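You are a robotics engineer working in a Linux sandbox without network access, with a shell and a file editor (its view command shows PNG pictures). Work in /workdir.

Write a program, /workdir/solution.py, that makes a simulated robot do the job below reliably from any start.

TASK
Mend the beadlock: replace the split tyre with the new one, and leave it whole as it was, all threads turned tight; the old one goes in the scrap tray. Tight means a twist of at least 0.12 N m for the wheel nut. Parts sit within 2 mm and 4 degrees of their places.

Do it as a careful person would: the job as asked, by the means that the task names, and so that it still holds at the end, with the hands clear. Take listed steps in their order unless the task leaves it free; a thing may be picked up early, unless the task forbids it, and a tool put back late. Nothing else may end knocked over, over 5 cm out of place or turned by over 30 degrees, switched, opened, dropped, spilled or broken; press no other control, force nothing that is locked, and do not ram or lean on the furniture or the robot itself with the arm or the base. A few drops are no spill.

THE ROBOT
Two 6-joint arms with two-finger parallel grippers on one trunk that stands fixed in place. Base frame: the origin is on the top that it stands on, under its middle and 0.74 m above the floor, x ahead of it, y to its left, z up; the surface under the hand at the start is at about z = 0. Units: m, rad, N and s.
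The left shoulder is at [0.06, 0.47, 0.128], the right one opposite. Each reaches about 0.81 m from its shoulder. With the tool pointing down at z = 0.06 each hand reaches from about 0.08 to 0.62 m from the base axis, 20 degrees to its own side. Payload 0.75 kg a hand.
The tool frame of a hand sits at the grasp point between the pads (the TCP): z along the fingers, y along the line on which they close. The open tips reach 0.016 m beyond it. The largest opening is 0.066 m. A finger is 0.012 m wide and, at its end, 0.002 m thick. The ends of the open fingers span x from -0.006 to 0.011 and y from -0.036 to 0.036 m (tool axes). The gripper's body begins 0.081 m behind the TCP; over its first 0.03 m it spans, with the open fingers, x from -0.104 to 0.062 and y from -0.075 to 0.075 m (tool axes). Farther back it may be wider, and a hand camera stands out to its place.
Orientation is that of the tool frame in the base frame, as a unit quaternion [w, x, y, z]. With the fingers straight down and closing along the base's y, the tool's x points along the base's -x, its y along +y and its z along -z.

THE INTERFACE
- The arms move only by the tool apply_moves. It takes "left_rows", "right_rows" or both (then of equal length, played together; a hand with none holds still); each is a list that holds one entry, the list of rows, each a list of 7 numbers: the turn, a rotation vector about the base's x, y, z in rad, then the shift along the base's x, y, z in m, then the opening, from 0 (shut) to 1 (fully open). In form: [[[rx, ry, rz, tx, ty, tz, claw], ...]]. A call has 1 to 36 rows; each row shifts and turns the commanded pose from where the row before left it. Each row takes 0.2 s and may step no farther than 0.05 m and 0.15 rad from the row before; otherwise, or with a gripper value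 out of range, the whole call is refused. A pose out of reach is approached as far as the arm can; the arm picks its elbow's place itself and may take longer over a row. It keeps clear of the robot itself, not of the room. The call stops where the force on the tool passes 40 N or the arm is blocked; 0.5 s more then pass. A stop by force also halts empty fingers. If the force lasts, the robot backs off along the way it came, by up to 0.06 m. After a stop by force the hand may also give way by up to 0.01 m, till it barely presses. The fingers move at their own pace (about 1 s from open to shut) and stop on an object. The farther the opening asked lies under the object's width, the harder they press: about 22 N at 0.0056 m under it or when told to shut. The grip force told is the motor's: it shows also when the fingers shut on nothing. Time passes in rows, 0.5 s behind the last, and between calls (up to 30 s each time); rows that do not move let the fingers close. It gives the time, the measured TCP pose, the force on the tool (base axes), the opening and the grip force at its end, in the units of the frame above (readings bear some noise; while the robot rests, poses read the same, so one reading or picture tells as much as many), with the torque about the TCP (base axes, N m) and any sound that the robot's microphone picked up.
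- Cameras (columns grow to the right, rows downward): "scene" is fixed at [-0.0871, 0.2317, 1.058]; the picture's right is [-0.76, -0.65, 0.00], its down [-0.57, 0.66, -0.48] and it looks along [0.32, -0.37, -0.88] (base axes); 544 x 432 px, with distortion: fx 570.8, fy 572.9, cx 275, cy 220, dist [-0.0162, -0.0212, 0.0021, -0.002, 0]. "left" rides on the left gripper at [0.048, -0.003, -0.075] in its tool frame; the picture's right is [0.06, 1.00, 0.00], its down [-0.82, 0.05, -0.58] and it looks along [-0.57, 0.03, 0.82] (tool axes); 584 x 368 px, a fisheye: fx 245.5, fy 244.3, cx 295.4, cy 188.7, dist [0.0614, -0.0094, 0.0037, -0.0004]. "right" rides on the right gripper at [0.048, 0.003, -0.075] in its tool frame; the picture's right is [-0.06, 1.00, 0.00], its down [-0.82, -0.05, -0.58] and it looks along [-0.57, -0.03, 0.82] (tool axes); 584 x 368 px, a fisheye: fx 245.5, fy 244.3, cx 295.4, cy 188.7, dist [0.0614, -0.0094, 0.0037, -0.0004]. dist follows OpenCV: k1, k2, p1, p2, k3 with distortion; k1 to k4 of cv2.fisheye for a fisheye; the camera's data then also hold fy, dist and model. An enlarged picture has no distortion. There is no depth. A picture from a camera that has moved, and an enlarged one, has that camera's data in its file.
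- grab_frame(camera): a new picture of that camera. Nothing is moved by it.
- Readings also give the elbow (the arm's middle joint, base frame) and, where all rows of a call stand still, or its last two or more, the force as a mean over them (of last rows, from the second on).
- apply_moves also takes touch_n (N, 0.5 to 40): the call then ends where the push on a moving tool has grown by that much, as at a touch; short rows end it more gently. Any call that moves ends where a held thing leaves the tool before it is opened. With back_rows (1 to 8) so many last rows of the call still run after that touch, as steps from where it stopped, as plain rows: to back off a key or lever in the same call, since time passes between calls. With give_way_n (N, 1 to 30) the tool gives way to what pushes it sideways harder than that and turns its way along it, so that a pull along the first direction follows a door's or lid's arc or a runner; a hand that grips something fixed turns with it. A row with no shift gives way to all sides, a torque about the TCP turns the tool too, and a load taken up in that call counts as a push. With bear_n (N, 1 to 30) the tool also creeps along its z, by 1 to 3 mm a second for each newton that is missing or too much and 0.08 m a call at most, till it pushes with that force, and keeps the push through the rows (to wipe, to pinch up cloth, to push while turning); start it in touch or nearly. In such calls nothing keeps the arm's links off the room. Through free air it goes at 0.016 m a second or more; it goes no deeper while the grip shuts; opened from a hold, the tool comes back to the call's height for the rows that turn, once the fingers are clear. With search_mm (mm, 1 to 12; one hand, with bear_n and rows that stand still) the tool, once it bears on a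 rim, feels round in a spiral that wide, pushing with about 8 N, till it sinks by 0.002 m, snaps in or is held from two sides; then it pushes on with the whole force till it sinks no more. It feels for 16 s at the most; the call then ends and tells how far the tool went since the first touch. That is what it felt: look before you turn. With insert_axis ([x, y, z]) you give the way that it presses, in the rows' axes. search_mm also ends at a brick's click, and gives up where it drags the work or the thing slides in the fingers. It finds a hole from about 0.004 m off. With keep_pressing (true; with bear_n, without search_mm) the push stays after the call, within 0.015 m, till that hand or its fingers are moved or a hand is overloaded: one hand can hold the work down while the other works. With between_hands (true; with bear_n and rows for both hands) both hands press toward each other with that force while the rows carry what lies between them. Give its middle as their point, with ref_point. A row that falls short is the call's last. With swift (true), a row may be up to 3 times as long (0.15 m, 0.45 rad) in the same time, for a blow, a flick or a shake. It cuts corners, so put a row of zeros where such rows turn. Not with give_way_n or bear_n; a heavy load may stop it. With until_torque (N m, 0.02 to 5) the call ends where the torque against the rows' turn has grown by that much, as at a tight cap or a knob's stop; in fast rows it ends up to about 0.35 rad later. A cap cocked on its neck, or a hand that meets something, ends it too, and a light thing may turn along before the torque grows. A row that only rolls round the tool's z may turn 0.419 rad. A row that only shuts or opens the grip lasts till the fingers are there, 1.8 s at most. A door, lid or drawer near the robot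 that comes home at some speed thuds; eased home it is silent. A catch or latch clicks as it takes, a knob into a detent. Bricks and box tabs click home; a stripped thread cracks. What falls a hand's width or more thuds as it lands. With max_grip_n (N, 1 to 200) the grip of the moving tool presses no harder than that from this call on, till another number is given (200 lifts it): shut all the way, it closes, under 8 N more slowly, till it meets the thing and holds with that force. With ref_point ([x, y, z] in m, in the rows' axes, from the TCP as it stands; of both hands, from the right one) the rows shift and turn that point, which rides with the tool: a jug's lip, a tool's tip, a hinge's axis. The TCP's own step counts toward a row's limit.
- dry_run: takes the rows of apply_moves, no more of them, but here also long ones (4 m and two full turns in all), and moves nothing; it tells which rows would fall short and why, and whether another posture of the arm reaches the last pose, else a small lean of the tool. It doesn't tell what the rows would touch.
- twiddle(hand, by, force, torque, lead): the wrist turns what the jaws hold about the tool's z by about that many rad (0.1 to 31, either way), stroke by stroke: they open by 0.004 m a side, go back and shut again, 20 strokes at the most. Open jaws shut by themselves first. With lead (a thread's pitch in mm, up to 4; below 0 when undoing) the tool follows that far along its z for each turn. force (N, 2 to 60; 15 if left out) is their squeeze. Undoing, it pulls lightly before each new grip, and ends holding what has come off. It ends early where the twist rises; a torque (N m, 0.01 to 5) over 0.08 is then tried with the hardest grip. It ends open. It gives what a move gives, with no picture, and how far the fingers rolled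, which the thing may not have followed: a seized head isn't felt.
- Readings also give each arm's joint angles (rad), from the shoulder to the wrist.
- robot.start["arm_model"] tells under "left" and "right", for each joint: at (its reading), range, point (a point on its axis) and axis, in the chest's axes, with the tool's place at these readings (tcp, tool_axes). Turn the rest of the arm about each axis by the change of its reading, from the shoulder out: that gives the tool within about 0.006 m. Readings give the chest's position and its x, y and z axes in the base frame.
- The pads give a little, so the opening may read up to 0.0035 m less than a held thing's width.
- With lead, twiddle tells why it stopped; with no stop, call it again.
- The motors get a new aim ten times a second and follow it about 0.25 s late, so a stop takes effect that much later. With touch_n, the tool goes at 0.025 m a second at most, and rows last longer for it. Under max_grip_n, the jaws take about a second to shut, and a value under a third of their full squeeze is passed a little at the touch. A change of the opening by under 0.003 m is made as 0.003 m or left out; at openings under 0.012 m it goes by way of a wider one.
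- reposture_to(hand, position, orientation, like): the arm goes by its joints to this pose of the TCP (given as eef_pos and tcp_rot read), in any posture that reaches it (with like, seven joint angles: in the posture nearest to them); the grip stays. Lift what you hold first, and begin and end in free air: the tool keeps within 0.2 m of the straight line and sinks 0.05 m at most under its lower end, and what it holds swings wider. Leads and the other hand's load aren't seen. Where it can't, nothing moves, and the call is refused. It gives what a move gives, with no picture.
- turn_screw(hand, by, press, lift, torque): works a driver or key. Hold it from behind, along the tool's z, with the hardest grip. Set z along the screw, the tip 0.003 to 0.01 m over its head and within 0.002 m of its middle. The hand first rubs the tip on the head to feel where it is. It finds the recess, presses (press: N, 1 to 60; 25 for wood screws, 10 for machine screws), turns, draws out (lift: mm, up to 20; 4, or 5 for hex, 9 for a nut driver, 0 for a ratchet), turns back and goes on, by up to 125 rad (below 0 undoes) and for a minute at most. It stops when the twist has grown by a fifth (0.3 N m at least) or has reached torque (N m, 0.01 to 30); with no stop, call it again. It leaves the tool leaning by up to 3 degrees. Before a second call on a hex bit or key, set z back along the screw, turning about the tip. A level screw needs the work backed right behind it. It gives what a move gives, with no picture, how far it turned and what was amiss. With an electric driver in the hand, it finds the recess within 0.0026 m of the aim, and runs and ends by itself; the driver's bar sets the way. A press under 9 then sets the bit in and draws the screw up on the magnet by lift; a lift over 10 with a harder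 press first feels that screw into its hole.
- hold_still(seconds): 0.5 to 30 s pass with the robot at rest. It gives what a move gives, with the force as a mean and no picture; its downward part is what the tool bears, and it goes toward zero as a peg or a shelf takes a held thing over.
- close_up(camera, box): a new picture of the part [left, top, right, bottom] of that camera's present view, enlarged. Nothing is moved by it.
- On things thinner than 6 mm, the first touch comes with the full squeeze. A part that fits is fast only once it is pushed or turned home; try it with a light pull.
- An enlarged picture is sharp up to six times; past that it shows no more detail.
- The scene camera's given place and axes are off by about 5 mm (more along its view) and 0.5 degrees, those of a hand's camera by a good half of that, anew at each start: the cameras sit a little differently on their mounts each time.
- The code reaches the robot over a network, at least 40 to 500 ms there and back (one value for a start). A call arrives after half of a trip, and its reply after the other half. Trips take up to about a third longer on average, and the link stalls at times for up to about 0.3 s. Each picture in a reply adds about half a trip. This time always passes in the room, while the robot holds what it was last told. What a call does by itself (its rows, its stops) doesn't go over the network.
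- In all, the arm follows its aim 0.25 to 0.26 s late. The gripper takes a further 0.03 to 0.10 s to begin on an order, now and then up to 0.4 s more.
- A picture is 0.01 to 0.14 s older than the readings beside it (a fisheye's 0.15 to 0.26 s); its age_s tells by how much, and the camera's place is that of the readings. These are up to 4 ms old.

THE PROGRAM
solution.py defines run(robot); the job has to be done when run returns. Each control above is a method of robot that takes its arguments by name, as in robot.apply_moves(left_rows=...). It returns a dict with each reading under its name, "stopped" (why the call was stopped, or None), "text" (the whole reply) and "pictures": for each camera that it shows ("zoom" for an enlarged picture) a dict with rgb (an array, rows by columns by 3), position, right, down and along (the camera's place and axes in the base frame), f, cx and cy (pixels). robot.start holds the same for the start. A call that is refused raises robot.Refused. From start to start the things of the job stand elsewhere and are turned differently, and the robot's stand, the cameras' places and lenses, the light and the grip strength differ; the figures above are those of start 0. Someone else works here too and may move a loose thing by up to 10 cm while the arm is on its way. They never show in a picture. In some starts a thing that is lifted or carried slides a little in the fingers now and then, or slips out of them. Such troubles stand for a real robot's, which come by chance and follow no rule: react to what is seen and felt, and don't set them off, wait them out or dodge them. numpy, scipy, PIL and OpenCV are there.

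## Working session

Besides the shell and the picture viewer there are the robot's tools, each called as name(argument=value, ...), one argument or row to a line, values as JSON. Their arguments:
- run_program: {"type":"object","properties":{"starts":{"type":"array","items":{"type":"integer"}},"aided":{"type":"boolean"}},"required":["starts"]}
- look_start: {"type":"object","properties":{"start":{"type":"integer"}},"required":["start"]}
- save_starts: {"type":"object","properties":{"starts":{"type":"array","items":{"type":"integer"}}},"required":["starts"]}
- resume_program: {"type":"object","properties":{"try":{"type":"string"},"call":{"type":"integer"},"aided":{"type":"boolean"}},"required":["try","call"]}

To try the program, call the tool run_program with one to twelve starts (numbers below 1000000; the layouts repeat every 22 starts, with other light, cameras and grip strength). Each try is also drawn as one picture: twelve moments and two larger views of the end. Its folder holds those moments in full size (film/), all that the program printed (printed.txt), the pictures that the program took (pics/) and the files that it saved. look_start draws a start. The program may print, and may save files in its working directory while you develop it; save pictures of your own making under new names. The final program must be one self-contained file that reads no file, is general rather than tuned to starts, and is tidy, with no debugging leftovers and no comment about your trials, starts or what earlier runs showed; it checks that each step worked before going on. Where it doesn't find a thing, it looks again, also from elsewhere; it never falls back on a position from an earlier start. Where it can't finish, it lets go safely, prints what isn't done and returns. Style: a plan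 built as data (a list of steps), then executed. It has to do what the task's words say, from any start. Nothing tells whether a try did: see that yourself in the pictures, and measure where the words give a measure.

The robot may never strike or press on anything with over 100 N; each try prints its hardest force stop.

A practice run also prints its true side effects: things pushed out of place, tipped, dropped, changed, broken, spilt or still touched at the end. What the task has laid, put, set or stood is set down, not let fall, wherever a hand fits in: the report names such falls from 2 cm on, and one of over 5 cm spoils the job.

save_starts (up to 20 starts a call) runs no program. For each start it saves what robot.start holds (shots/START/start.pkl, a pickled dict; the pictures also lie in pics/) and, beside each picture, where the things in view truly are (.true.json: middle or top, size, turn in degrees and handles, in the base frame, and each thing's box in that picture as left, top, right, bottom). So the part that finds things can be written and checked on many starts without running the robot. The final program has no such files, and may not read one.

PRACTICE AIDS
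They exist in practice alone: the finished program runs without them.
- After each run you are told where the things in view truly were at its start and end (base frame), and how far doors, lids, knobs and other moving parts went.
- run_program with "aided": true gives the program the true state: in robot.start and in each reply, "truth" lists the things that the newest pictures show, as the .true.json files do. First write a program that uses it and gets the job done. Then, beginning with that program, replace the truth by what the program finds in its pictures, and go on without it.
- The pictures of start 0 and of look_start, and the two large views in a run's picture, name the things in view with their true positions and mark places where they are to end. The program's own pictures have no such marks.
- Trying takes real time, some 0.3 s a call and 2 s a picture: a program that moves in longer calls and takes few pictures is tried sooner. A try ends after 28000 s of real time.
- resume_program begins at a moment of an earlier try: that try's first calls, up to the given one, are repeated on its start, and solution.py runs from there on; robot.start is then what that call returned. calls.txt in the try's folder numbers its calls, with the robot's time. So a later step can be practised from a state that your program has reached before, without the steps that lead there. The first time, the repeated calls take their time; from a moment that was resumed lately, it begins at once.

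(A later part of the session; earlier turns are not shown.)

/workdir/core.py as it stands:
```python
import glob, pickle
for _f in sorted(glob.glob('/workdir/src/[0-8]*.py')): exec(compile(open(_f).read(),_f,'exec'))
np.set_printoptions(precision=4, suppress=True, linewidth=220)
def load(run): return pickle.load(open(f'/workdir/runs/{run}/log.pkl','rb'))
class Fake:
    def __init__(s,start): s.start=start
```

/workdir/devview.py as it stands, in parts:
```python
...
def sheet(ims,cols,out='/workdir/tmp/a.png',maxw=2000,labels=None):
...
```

```bash
cd /workdir && cat exp_head.py exp.py exp_d.py exp_f.py t3.py dev_resume.py
```

```text
class Plate:
    solids = Stand.solids
    def edges(self, eye): return plate_edges(eye)+[rim(eye, [(26, 65)], "orange", side=1)]
class Nut:
    solids=[(0,14,0,14.4)]
    def edges(self,eye): return [rim(eye,[(13.95,0),(13.95,14.4)],"red")]
def cyl(c,r,z0,z1): return np.concatenate([around(12)*r*MM+[c[0],c[1],z*MM] for z in (z0,z1)])
def experiment(robot):
    now=robot.start; robot.start=SAVED['start']; robot.note('origin',start=SAVED['start'])
    arm=Arm(robot); eye=Eye(robot,arm)
    arm.zero,eye.mount,stand=[SAVED[k] for k in ('zero','mount','stand')]; arm.claw=1
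    arm.read(robot.hold_still(seconds=0.5))
    S=stand[:3,3].copy(); arm.aim=arm.q.copy()
    def spts(): return np.r_[apply(stand,np.array([[x,y,0] for x in(-38,38) for y in(-55,55)])*MM),cyl(stand[:3,3],28,60,102)]
    def tr(tag,*names):
        print(tag,robot.n(),'tcp',(arm.pose[:3,3]*1000).round(1),'w',arm.width,arm.reply['right_grip_force'],'F',arm.reply['right_force'],arm.reply['stopped'],[(n[:9],t['centre'],t['yaw'],t['tilt']) for n in names for t in [robot.truth(n)] if t])
    def shot(tag,pts=None):
        p=eye.zoom(spts() if pts is None else pts); robot.note(tag,pose=p.pose,tool=arm.pose,stand=stand); return p
    def hand(tag): return shot(tag,apply(arm.pose,np.array([[x,y,z] for x in(-29,29) for y in(-36,36) for z in (0,25)])*MM))
    def goto(xy,z,speed=0.05,yaw=0):
        T=hand_down([xy[0],xy[1],z*MM],yaw); arm.move(T,speed=speed); arm.settle(T,0.6*MM,3)
    def roll(q6,rise=0,step=0.14,**kw):
        n=int(abs(q6-arm.aim[5])/step)+1
        J=arm.chain.forward(arm.q)[1]; dq=np.linalg.solve(J,[0,0,rise,0,0,0]); dq[5]=q6-arm.aim[5]
        return arm.play([arm.aim+dq*(k+1)/n for k in range(n)],**kw)
class Plate:
    solids = Stand.solids
    def edges(self, eye): return plate_edges(eye)+[rim(eye, [(26, 65)], "orange", side=1)]
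def cyl(c,r,z0,z1): return np.concatenate([around(12)*r*MM+[c[0],c[1],z*MM] for z in (z0,z1)])
def experiment(robot):
    arm=Arm(robot); eye=Eye(robot,arm)
    c=np.array(robot.truth('wheel nut')['centre']); stand=frame([c[0],c[1],0])
    def spts(): return np.r_[apply(stand,np.array([[x,y,0] for x in(-38,38) for y in(-55,55)])*MM),cyl(stand[:3,3],28,60,102)]
    def tr(tag,*names):
        print(tag,robot.n(),'tcp',(arm.pose[:3,3]*1000).round(1),'q6 %.2f'%arm.q[5],'w',arm.width,arm.reply['right_grip_force'],'F',arm.reply['right_force'],'T',arm.reply['right_ft_torque'],arm.reply['stopped'],[(n[:9],t['centre'],t['yaw'],t['tilt']) for n in names for t in [robot.truth(n)] if t])
    def shot(tag,pts=None):
        p=eye.zoom(spts() if pts is None else pts); robot.note(tag,pose=p.pose,tool=arm.pose,stand=stand); return p
    for d,yaw in (([0,0,.2],0),([0,0,.15],0.9),([0,0,.15],-0.9),([-.05,.06,.16],0),([-.05,-.06,.16],0),([0,0,.14],0)):
        arm.move(hand_down(stand[:3,3]+d,yaw)); p=eye.zoom(spts(),25 if not eye.sightings else 8)
        f=fit_shape(p,Stand(),stand,[.01,.01,.01,.05,.05,.1],(45,30,15,8,4,3))
        stand=eye.calibrate(p,f.pose); robot.note('calib',pose=p.pose,seen=f.pose)
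    print(f.count,round(f.share,2),stand[:2,3],(arm.zero/DEG).round(2),(inverse(eye.told_mount)@eye.mount)[:3,3]*1000)
    robot.note('cal',zero=arm.zero,mount=eye.mount,stand=stand)
    S=stand[:3,3].copy()
    def goto(xy,z,speed=0.04,yaw=None):
        T=hand_down([xy[0],xy[1],z*MM],yaw_of(arm.pose) if yaw is None else yaw); arm.move(T,speed=speed); arm.settle(T,0.6*MM,3)
    def roll(q6,rise=0):
        n=int(abs(q6-arm.aim[5])/0.14)+1
        J=arm.chain.forward(arm.q)[1]; dq=np.linalg.solve(J,[0,0,rise,0,0,0]); dq[5]=q6-arm.aim[5]
        return arm.play([arm.aim+dq*(k+1)/n for k in range(n)])
    def tips(z): return z+16
    arm.grip(40*MM); roll(2.6); goto(S,125); goto(S,tips(89.5)); shot('atnut'); tr('at','wheel nut')
    def true_tool(tag):
        p=shot(tag); f=fit_shape(p,Plate(),stand,[.004,.004,.004,.02,.02,.02],(15,8,4,3))
        T=stand@inverse(f.pose)@arm.pose; print('   vis',(T[:3,3]*1000).round(1),'read',(arm.pose[:3,3]*1000).round(1),(offset(arm.pose,T)[3:]/DEG).round(2),f.count); return T
    class Nut:
        solids=[(0,14,0,14.4)]
        def edges(self,eye): return [rim(eye,[(13.95,0),(13.95,14.4)],"red")]
    def look(tag):
        p=shot(tag); f=fit_shape(p,Plate(),stand,[.004,.004,.004,.02,.02,.02],(15,8,4,3))
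        g=fit_shape(p,Nut(),shifted(f.pose,(0,0,nz[0])),[1e-5,1e-5,.01,1e-5,1e-5,1e-5],(20,8,4,3)); nz[0]=(inverse(f.pose)@g.pose)[2,3]
        T=stand@inverse(f.pose)@arm.pose; t=robot.truth('wheel nut'); print(tag,robot.n(),'vis',(T[:3,3]*1000).round(1),'nutz %.2f'%(nz[0]*1000),g.count,t['centre'],t['yaw'],t['tilt'],'w',arm.width,'F',arm.reply['right_force'],arm.reply['right_ft_torque'][2]); return T
    nz=[87*MM]; look('start')
    for k in range(12):
        arm.grip(0)
        roll(-2.6,0.8*MM); look('rolled'); z0=nz[0]
        here=arm.pose
        arm.move(shifted(here,(0,0,4*MM)),speed=0.02,learn=False); look('  pull')
        if nz[0]-z0>2*MM: break
        arm.grip(40*MM); roll(2.6); goto(S,tips(z0/MM+2.5))
    arm.move(shifted(arm.pose,(0,0,30*MM)),speed=0.04); shot('off'); tr('off','wheel nut')
    robot.note('state',zero=arm.zero,mount=eye.mount,stand=stand,aim=arm.aim,band=arm.band)
class Plate:
    solids = Stand.solids
    def edges(self, eye): return plate_edges(eye)+[rim(eye, [(26, 65)], "orange", side=1)]
class Nut:
    solids=[(0,14,0,14.4)]
    def edges(self,eye): return [rim(eye,[(13.95,0),(13.95,14.4)],"red")]
def cyl(c,r,z0,z1): return np.concatenate([around(12)*r*MM+[c[0],c[1],z*MM] for z in (z0,z1)])
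def experiment(robot):
    now=robot.start; robot.start=SAVED['start']; robot.note('origin',start=SAVED['start'])
    arm=Arm(robot); eye=Eye(robot,arm)
    arm.zero,eye.mount,stand,arm.aim,arm.band=[SAVED[k] for k in ('zero','mount','stand','aim','band')]; arm.claw=0
    arm.read(robot.hold_still(seconds=0.5))
    S=stand[:3,3].copy()
    def spts(): return np.r_[apply(stand,np.array([[x,y,0] for x in(-38,38) for y in(-55,55)])*MM),cyl(stand[:3,3],28,60,102)]
    def tr(tag,*names):
        print(tag,robot.n(),'tcp',(arm.pose[:3,3]*1000).round(1),'w',arm.width,arm.reply['right_grip_force'],'F',arm.reply['right_force'],arm.reply['stopped'],[(n[:9],t['centre'],t['yaw'],t['tilt']) for n in names for t in [robot.truth(n)] if t])
    def shot(tag,pts=None):
        p=eye.zoom(spts() if pts is None else pts); robot.note(tag,pose=p.pose,tool=arm.pose,stand=stand); return p
    def hand(tag): return shot(tag,apply(arm.pose,np.array([[x,y,z] for x in(-29,29) for y in(-36,36) for z in (0,25)])*MM))
    def goto(xy,z,speed=0.05,yaw=0):
        T=hand_down([xy[0],xy[1],z*MM],yaw); arm.move(T,speed=speed); arm.settle(T,0.6*MM,3)
    def roll(q6,rise=0,step=0.14,**kw):
        n=int(abs(q6-arm.aim[5])/step)+1
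        J=arm.chain.forward(arm.q)[1]; dq=np.linalg.solve(J,[0,0,rise,0,0,0]); dq[5]=q6-arm.aim[5]
        return arm.play([arm.aim+dq*(k+1)/n for k in range(n)],**kw)
    nz=[103*MM]
    def look(tag):
        p=shot(tag); f=fit_shape(p,Plate(),stand,[.004,.004,.004,.02,.02,.02],(15,8,4,3))
        g=fit_shape(p,Nut(),shifted(f.pose,(0,0,nz[0])),[3e-3,3e-3,.01,1e-5,1e-5,1e-5],(30,15,8,4,3)); r=(inverse(f.pose)@g.pose)[:3,3]; nz[0]=r[2]
        T=stand@inverse(f.pose)@arm.pose; t=robot.truth('wheel nut'); print(tag,robot.n(),'vis',(T[:3,3]*1000).round(1),'nut',(r*1000).round(2),g.count,t['centre'],t['yaw'],t['tilt'],'F',arm.reply['right_force'],arm.reply['right_ft_torque'][2],'q6 %.3f lag %.3f'%(arm.q[5],arm.aim[5]-arm.q[5]),arm.reply['stopped'],arm.reply.get('sound')); return r
    roll(-2.6); yaw=yaw_of(arm.pose); r=look('rolled')
    xy=arm.pose[:2,3]-r[:2]; dz=arm.pose[2,3]-r[2]
    for z in (99,96,94,92):
        T=hand_down([*xy,z*MM+dz],yaw); arm.move(T,speed=0.02,learn=z>95); look('down %d'%z)
    for k in range(12):
        z0=nz[0]
        if z0>88.3*MM: roll(2.6,-1*MM,until_torque=0.15); look('stroke')
        else:
            for q6 in np.arange(-2.2,2.7,0.4):
                if roll(q6,-0.08*MM,0.05,until_torque=0.15): break
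                look('  slow')
                if arm.aim[5]-arm.q[5]>0.015: break
            else: q6=None
            if q6 is not None:
                look('  stop')
                for i in range(8): roll(arm.aim[5]+0.01); look('   more')
                break
        arm.grip(40*MM); roll(-2.6); goto(S,nz[0]/MM+18.5,yaw=yaw); arm.grip(0)
    print(arm.reply['text'][-400:])
    arm.grip(40*MM); goto(S,150,yaw=yaw_of(arm.pose)); look('end')
class Plate:
    solids = Stand.solids
    def edges(self, eye): return plate_edges(eye)+[rim(eye, [(26, 65)], "orange", side=1)]
class Nut:
    solids=[(0,14,0,14.4)]
    def edges(self,eye): return [rim(eye,[(13.95,0),(13.95,14.4)],"red")]
def cyl(c,r,z0,z1): return np.concatenate([around(12)*r*MM+[c[0],c[1],z*MM] for z in (z0,z1)])
def experiment(robot):
    now=robot.start; robot.start=SAVED['start']; robot.note('origin',start=SAVED['start'])
    arm=Arm(robot); eye=Eye(robot,arm)
    arm.zero,eye.mount,stand=[SAVED[k] for k in ('zero','mount','stand')]; arm.claw=1
    arm.read(robot.hold_still(seconds=0.5))
    S=stand[:3,3].copy(); arm.aim=arm.q.copy()
    def spts(): return np.r_[apply(stand,np.array([[x,y,0] for x in(-38,38) for y in(-55,55)])*MM),cyl(stand[:3,3],28,60,102)]
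    def tr(tag,*names):
        print(tag,robot.n(),'tcp',(arm.pose[:3,3]*1000).round(1),'w',arm.width,arm.reply['right_grip_force'],'F',arm.reply['right_force'],arm.reply['stopped'],[(n[:9],t['centre'],t['yaw'],t['tilt']) for n in names for t in [robot.truth(n)] if t])
    def shot(tag,pts=None):
        p=eye.zoom(spts() if pts is None else pts); robot.note(tag,pose=p.pose,tool=arm.pose,stand=stand); return p
    def hand(tag): return shot(tag,apply(arm.pose,np.array([[x,y,z] for x in(-29,29) for y in(-36,36) for z in (0,25)])*MM))
    def goto(xy,z,speed=0.05,yaw=0):
        T=hand_down([xy[0],xy[1],z*MM],yaw); arm.move(T,speed=speed); arm.settle(T,0.6*MM,3)
    def roll(q6,rise=0,step=0.14,**kw):
        n=int(abs(q6-arm.aim[5])/step)+1
        J=arm.chain.forward(arm.q)[1]; dq=np.linalg.solve(J,[0,0,rise,0,0,0]); dq[5]=q6-arm.aim[5]
        return arm.play([arm.aim+dq*(k+1)/n for k in range(n)],**kw)
    def yaws():
        shot('y'); t=robot.truth('wheel nut'); return t['centre'],t['yaw'],t['tilt']
    def sweep(total,n=10):
        T=[]
        for i in range(n): roll(arm.aim[5]+total/n,-total/n/6.28*1.25*MM,0.05); T.append(arm.reply['right_ft_torque'][2])
        print('   T',T,'mean %.3f'%(np.mean(T[n//2:])),'w',arm.width,'F',arm.reply['right_force'],yaws()); return np.mean(T[n//2:])
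    xy=(0.3797,-0.2798); arm.grip(45*MM); goto(xy,150,0.15); goto(xy,60); goto(xy,18.5); arm.grip(0); goto(xy,150,0.15); goto(S,150,0.15); roll(-2.6); yaw=yaw_of(arm.pose)
    goto(S,103+18.5,yaw=yaw); print(yaws())
    for z in (98,96,94,92): arm.move(hand_down([*S[:2],(z+18.5)*MM],yaw),speed=0.02,learn=z>95); print(z,arm.pose[:3,3],yaws())
    for k in range(9):
        if k<6: roll(2.6,-1*MM); print(yaws())
        else:
            for i in range(10):
                if sweep(0.5)>0.2: return
        arm.grip(40*MM); roll(-2.6); goto(S,robot.truth('wheel nut')['centre'][2]/MM-7+16,yaw=yaw); arm.grip(0)
from notes import *
P0=Picture(load('012_start0')[0][2]['pictures']['right'])
cast=np.median(P0.tones(P0.smooth[20:120,150:330]).reshape(3,-1),axis=1); print(cast)
PARTS={'wheel nut':NUT,'spoked wheel face':FACE,'bead ring':RING,'split tyre':OLD_TYRE,'new tyre':NEW_TYRE,'nut':NUT}
ims=[];lab=[]
for run in('013_start0','014_start0'):
  for p in noted(run):
    if '_' not in p.tag: continue
    n,k=p.tag.rsplit('_',1)
    if n not in PARTS or k not in('hand','over','lift','in','grip','parked','see','down'): continue
    part=PARTS[n]; p.cast=cast; p.tool=p.kw['tool']; held=k not in('parked','see'); p.width=part.width if held else part.opening
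    t=[t for t in p.truth if t['name']==('wheel nut' if n=='nut' else n) and 'centre' in t][0]
    if held: g=frame(p.tool[:3,3]-UP*(16*MM+part.tips),(0,0,yaw_of(p.tool))); doubt=(3,1,3,1.5,6,1)
    else: g=frame(np.r_[np.array(t['centre'][:2])+[.004,-.003],t['centre'][2]-part.height/2]); doubt=(6,6,2,.3,.3,1)
    f=fit_shape(p,part,g,doubt,6*MM); rel=inverse(frame(p.tool[:3,3],(0,0,yaw_of(p.tool))))@f.pose if held else f.pose
    print('%-26s n%3d %.2f'%(p.tag,f.count,f.share),(rel[:3,3]/MM).round(1),(offset(np.eye(4),rel)[3:5]/DEG).round(1),t['centre'][2],t['tilt'])
    if p.tag not in lab and k in('over','parked','see','lift'): ims.append(draw(p,part,f.pose)); lab.append(p.tag)
sheet(ims,5,labels=lab)
# builds a literal with the state noted in an earlier run, for resume_program
import sys, pickle, base64, zlib
log=pickle.load(open(f'/workdir/runs/{sys.argv[1]}/log.pkl','rb'))
n=0; best=None
for name,kw,r in log:
    if name=='note':
        if kw['tag']==sys.argv[2]: best=(n,kw)
    elif name!='start': n+=1
start=log[0][2]
o=[kw for nm,kw,r in log if nm=='note' and kw['tag']=='origin']
if o: start=o[0]['start']
start=dict(start); start['pictures']={'right':start['pictures']['right']}
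blob=base64.b85encode(zlib.compress(pickle.dumps(dict(start=start,**best[1]))))
print('import pickle as _p, base64 as _b, zlib as _z\nSAVED=_p.loads(_z.decompress(_b.b85decode(%r)))'%blob)
print('calls before the note',best[0],file=sys.stderr)
```

View /workdir/start0/pics/000_scene.png

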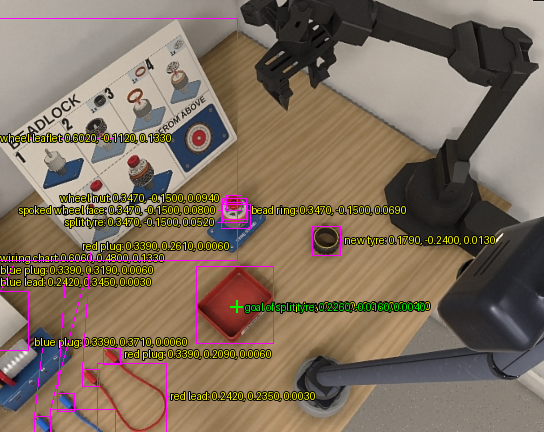

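```bash
cd /workdir && cat > lay.py <<'E'
import json,glob,pickle,numpy as np
for s in range(22):
    t={}
    for f in glob.glob(f'shots/{s}/pics/*scene.true.json')+glob.glob(f'shots/{s}/*scene.true.json'):
        d=json.load(open(f))
        d=d if isinstance(d,list) else d.get('things',d)
        for th in d: t.setdefault(th['name'],th)
    st=pickle.load(open(f'shots/{s}/start.pkl','rb'))
    if s==0: print(t['scrap tray'],t['wheel leaflet'],t['new tyre'])
    g=lambda n:(np.round(t[n]['centre'][:2],3).tolist(),t[n].get('yaw')) if n in t else None
    print(s,'stand',g('bead ring'),'tyre',g('new tyre'),'tray',g('scrap tray'),'leaf',g('wheel leaflet'),'hand',np.round(st['right_eef_pos'],2))
E
python3 lay.py; ls shots/0 shots/0/pics
python3 - <<'E'
import sys; sys.path.insert(0,'/workdir')
from devview import *
ims=[pickle.load(open(f'/workdir/shots/{s}/start.pkl','rb'))['pictures']['right']['rgb'] for s in range(0,22,2)]
sheet(ims+[ims[0]],4,labels=list(range(0,24,2)))
E
```

```text
{'name': 'scrap tray', 'top': [0.226, -0.016, 0.004], 'size': [0.114, 0.094], 'yaw': -92.0} {'name': 'wheel leaflet', 'centre': [0.602, -0.112, 0.133], 'size': [0.42, 0.193, 0.265], 'yaw': -92.0, 'tilt': 0, 'foot_top_z': [0.0, 0.265], 'box': [-2, 18, 237, 260]} {'name': 'new tyre', 'centre': [0.179, -0.24, 0.013], 'size': [0.057, 0.057, 0.026], 'yaw': -150.0, 'tilt': 0, 'foot_top_z': [0.0, 0.026], 'box': [312, 226, 340, 255]}
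shots/0:
pics
start.pkl

shots/0/pics:
000_left.json
000_left.png
000_left.true.json
000_right.json
000_right.png
000_right.true.json
000_scene.json
000_scene.png
000_scene.true.jsonTraceback (most recent call last):
  File "/workdir/lay.py", line 11, in <module>
    print(s,'stand',g('bead ring'),'tyre',g('new tyre'),'tray',g('scrap tray'),'leaf',g('wheel leaflet'),'hand',np.round(st['right_eef_pos'],2))
                                                               ~^^^^^^^^^^^^^^
  File "/workdir/lay.py", line 10, in <lambda>
    g=lambda n:(np.round(t[n]['centre'][:2],3).tolist(),t[n].get('yaw')) if n in t else None
                         ~~~~^^^^^^^^^^
KeyError: 'centre'
```

View /workdir/tmp/a.png

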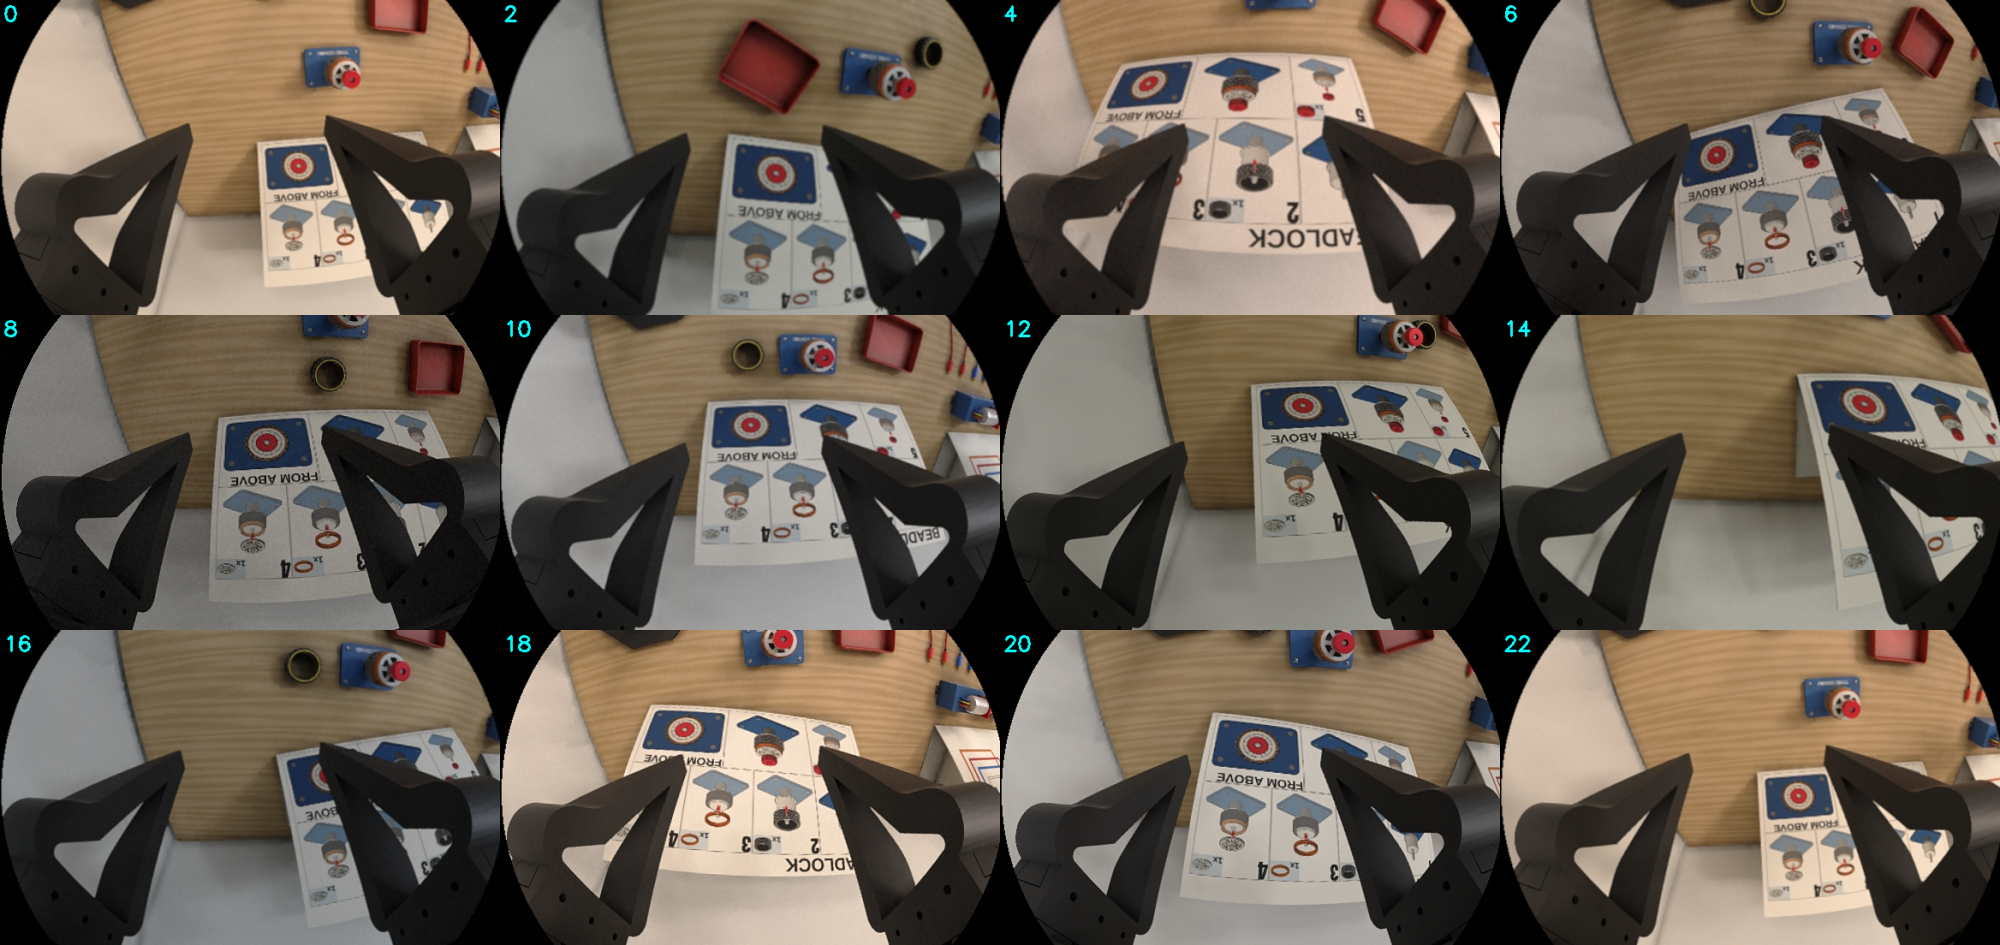

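```bash
cd /workdir && sed -i "s/t\[n\]\['centre'\]\[:2\]/t[n].get('centre',t[n].get('top'))[:2]/" lay.py && python3 lay.py | tail -22; python3 -c "
import pickle
st=pickle.load(open('shots/0/start.pkl','rb')); print(st.keys()); print(st['arm_model']['right']); print(st['text'][:1500])"
```

```text
0 stand ([0.347, -0.15], -90.0) tyre ([0.179, -0.24], -150.0) tray ([0.226, -0.016], -92.0) leaf ([0.602, -0.112], -92.0) hand [ 0.3  -0.29  0.33]
1 stand ([0.297, -0.2], -90.0) tyre ([0.403, -0.096], 144.0) tray ([0.219, -0.021], -119.0) leaf ([0.582, -0.205], -90.0) hand [ 0.37 -0.39  0.29]
2 stand ([0.347, -0.15], -90.0) tyre ([0.293, -0.037], -173.0) tray ([0.345, -0.325], -121.0) leaf ([0.59, -0.204], -101.0) hand [ 0.35 -0.36  0.26]
3 stand ([0.347, -0.15], -90.0) tyre ([0.396, -0.335], -3.0) tray ([0.253, -0.02], -74.0) leaf ([0.581, -0.168], -89.0) hand [ 0.32 -0.32  0.31]
4 stand ([0.247, -0.35], -90.0) tyre ([0.137, -0.279], 42.0) tray ([0.279, -0.128], -112.0) leaf ([0.449, -0.448], -94.0) hand [ 0.36 -0.38  0.3 ]
5 stand ([0.247, -0.2], -90.0) tyre ([0.315, -0.347], 38.0) tray ([0.311, -0.06], -119.0) leaf ([0.513, -0.249], -88.0) hand [ 0.28 -0.37  0.29]
6 stand ([0.247, -0.25], -90.0) tyre ([0.173, -0.377], -80.0) tray ([0.236, -0.077], -116.0) leaf ([0.457, -0.357], -82.0) hand [ 0.27 -0.42  0.29]
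7 stand ([0.247, -0.2], -90.0) tyre ([0.126, -0.258], -153.0) tray ([0.189, 0.011], -88.0) leaf ([0.475, -0.311], -85.0) hand [ 0.34 -0.44  0.34]
8 stand ([0.197, -0.25], -90.0) tyre ([0.298, -0.266], -75.0) tray ([0.27, -0.045], -84.0) leaf ([0.46, -0.248], -89.0) hand [ 0.29 -0.37  0.29]
9 stand ([0.247, -0.2], -90.0) tyre ([0.237, -0.319], -6.0) tray ([0.26, -0.029], -97.0) leaf ([0.468, -0.297], -89.0) hand [ 0.33 -0.39  0.28]
10 stand ([0.247, -0.2], -90.0) tyre ([0.244, -0.313], 40.0) tray ([0.209, -0.028], -101.0) leaf ([0.434, -0.193], -92.0) hand [ 0.28 -0.31  0.34]
11 stand ([0.347, -0.3], -90.0) tyre ([0.251, -0.26], -92.0) tray ([0.289, -0.118], -80.0) leaf ([0.545, -0.202], -84.0) hand [ 0.33 -0.37  0.3 ]
12 stand ([0.247, -0.2], -90.0) tyre ([0.229, -0.116], 167.0) tray ([0.166, 0.0], -95.0) leaf ([0.432, -0.24], -88.0) hand [ 0.33 -0.44  0.33]
13 stand ([0.347, -0.2], -90.0) tyre ([0.333, -0.334], -164.0) tray ([0.339, -0.039], -96.0) leaf None hand [ 0.29 -0.43  0.37]
14 stand ([0.197, -0.3], -90.0) tyre ([0.113, -0.281], 146.0) tray ([0.176, -0.11], -115.0) leaf ([0.411, -0.161], -83.0) hand [ 0.34 -0.44  0.26]
15 stand ([0.347, -0.2], -90.0) tyre ([0.209, -0.178], -12.0) tray ([0.319, -0.037], -58.0) leaf None hand [ 0.24 -0.34  0.38]
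16 stand ([0.347, -0.2], -90.0) tyre ([0.352, -0.323], 139.0) tray ([0.237, -0.107], -91.0) leaf ([0.575, -0.146], -81.0) hand [ 0.39 -0.41  0.29]
17 stand ([0.347, -0.3], -90.0) tyre ([0.203, -0.33], -8.0) tray ([0.257, -0.125], -125.0) leaf None hand [ 0.32 -0.46  0.33]
18 stand ([0.197, -0.25], -90.0) tyre ([0.081, -0.323], -30.0) tray ([0.154, -0.073], -90.0) leaf ([0.417, -0.313], -102.0) hand [ 0.28 -0.31  0.34]
19 stand ([0.347, -0.25], -90.0) tyre ([0.402, -0.348], 49.0) tray ([0.268, -0.07], -122.0) leaf None hand [ 0.33 -0.46  0.29]
20 stand ([0.197, -0.25], -90.0) tyre ([0.151, -0.351], -137.0) tray ([0.133, -0.11], -65.0) leaf ([0.442, -0.254], -101.0) hand [ 0.27 -0.37  0.3 ]
21 stand ([0.247, -0.25], -90.0) tyre ([0.248, -0.364], 105.0) tray ([0.133, -0.101], -72.0) leaf ([0.495, -0.307], -88.0) hand [ 0.29 -0.39  0.28]
dict_keys(['stopped', 'text', 'time', 'left_eef_pos', 'left_tcp_rot', 'left_force', 'left_ft_torque', 'left_gripper_width', 'left_grip_force', 'left_joint angles', 'left_elbow', 'right_eef_pos', 'right_tcp_rot', 'right_force', 'right_ft_torque', 'right_gripper_width', 'right_grip_force', 'right_joint angles', 'right_elbow', 'chest position', 'chest axes', 'pictures', 'arm_model'])
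{'at': [0.64176, -0.12357, 0.0, 1.35333, 0.00035, 1.92056, 0.63792], 'range': [[-3.05433, 3.05433], [-1.81514, 1.22173], [0.0, 0.0], [0.03491, 3.10669], [-3.05433, 3.05433], [-1.8326, 2.19911], [-3.05433, 3.05433]], 'point': [[0.06, -0.47, -0.048], [0.06, -0.47, 0.0], [0.06, -0.47, 0.0], [0.0777, -0.4567, 0.3051], [0.2287, -0.3439, 0.372], [0.3042, -0.2875, 0.4054], [0.3035, -0.288, 0.3007]], 'axis': [[0.0, 0.0, 1.0], [-0.5986, 0.8011, 0.0], [0.0, 0.0, 0.0], [-0.5986, 0.8011, 0.0], [0.755, 0.5641, 0.3344], [-0.5986, 0.801, 0.0003], [-0.0072, -0.0051, -1.0]], 'slides': [False, False, False, False, False, False, False], 'tcp': [0.3029, -0.2885, 0.2057], 'tool_axes': [[-1.0, -0.003, 0.0064], [-0.003, 1.0, -0.005], [-0.0064, -0.0051, -1.0]]}
time: 0.0
left_eef_pos: [0.3003, 0.47, 0.3259]
left_tcp_rot: [-0.004, -0.001, 1.0, 0.001]
left_force: [0.5, -0.5, 1.3]
left_ft_torque: [-0.03, 0.02, 0.02]
left_gripper_width: 0.066
left_grip_force: 0.0
left_joint angles: [0.002, -0.335, 0.0, 1.587, -0.002, 1.901, 0.002]
left_elbow: [0.0171, 0.47, 0.431]
right_eef_pos: [0.303, -0.2885, 0.3335]
right_tcp_rot: [-0.004, -0.002, 1.0, -0.003]
right_force: [0.1, 0.0, 0.8]
right_ft_torque: [0.03, 0.03, -0.01]
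right_gripper_width: 0.066
right_grip_force: 0.1
right_joint angles: [0.642, -0.124, 0.0, 1.353, 0.0, 1.92, 0.639]
right_elbow: [0.078, -0.4568, 0.4329]
chest position: [0.0, 0.0, 0.128]
chest axes: [[1.0, 0.0004, 0.0], [-0.0004, 1.0, 0.0], [0.0, 0.0, 1.0]]
```

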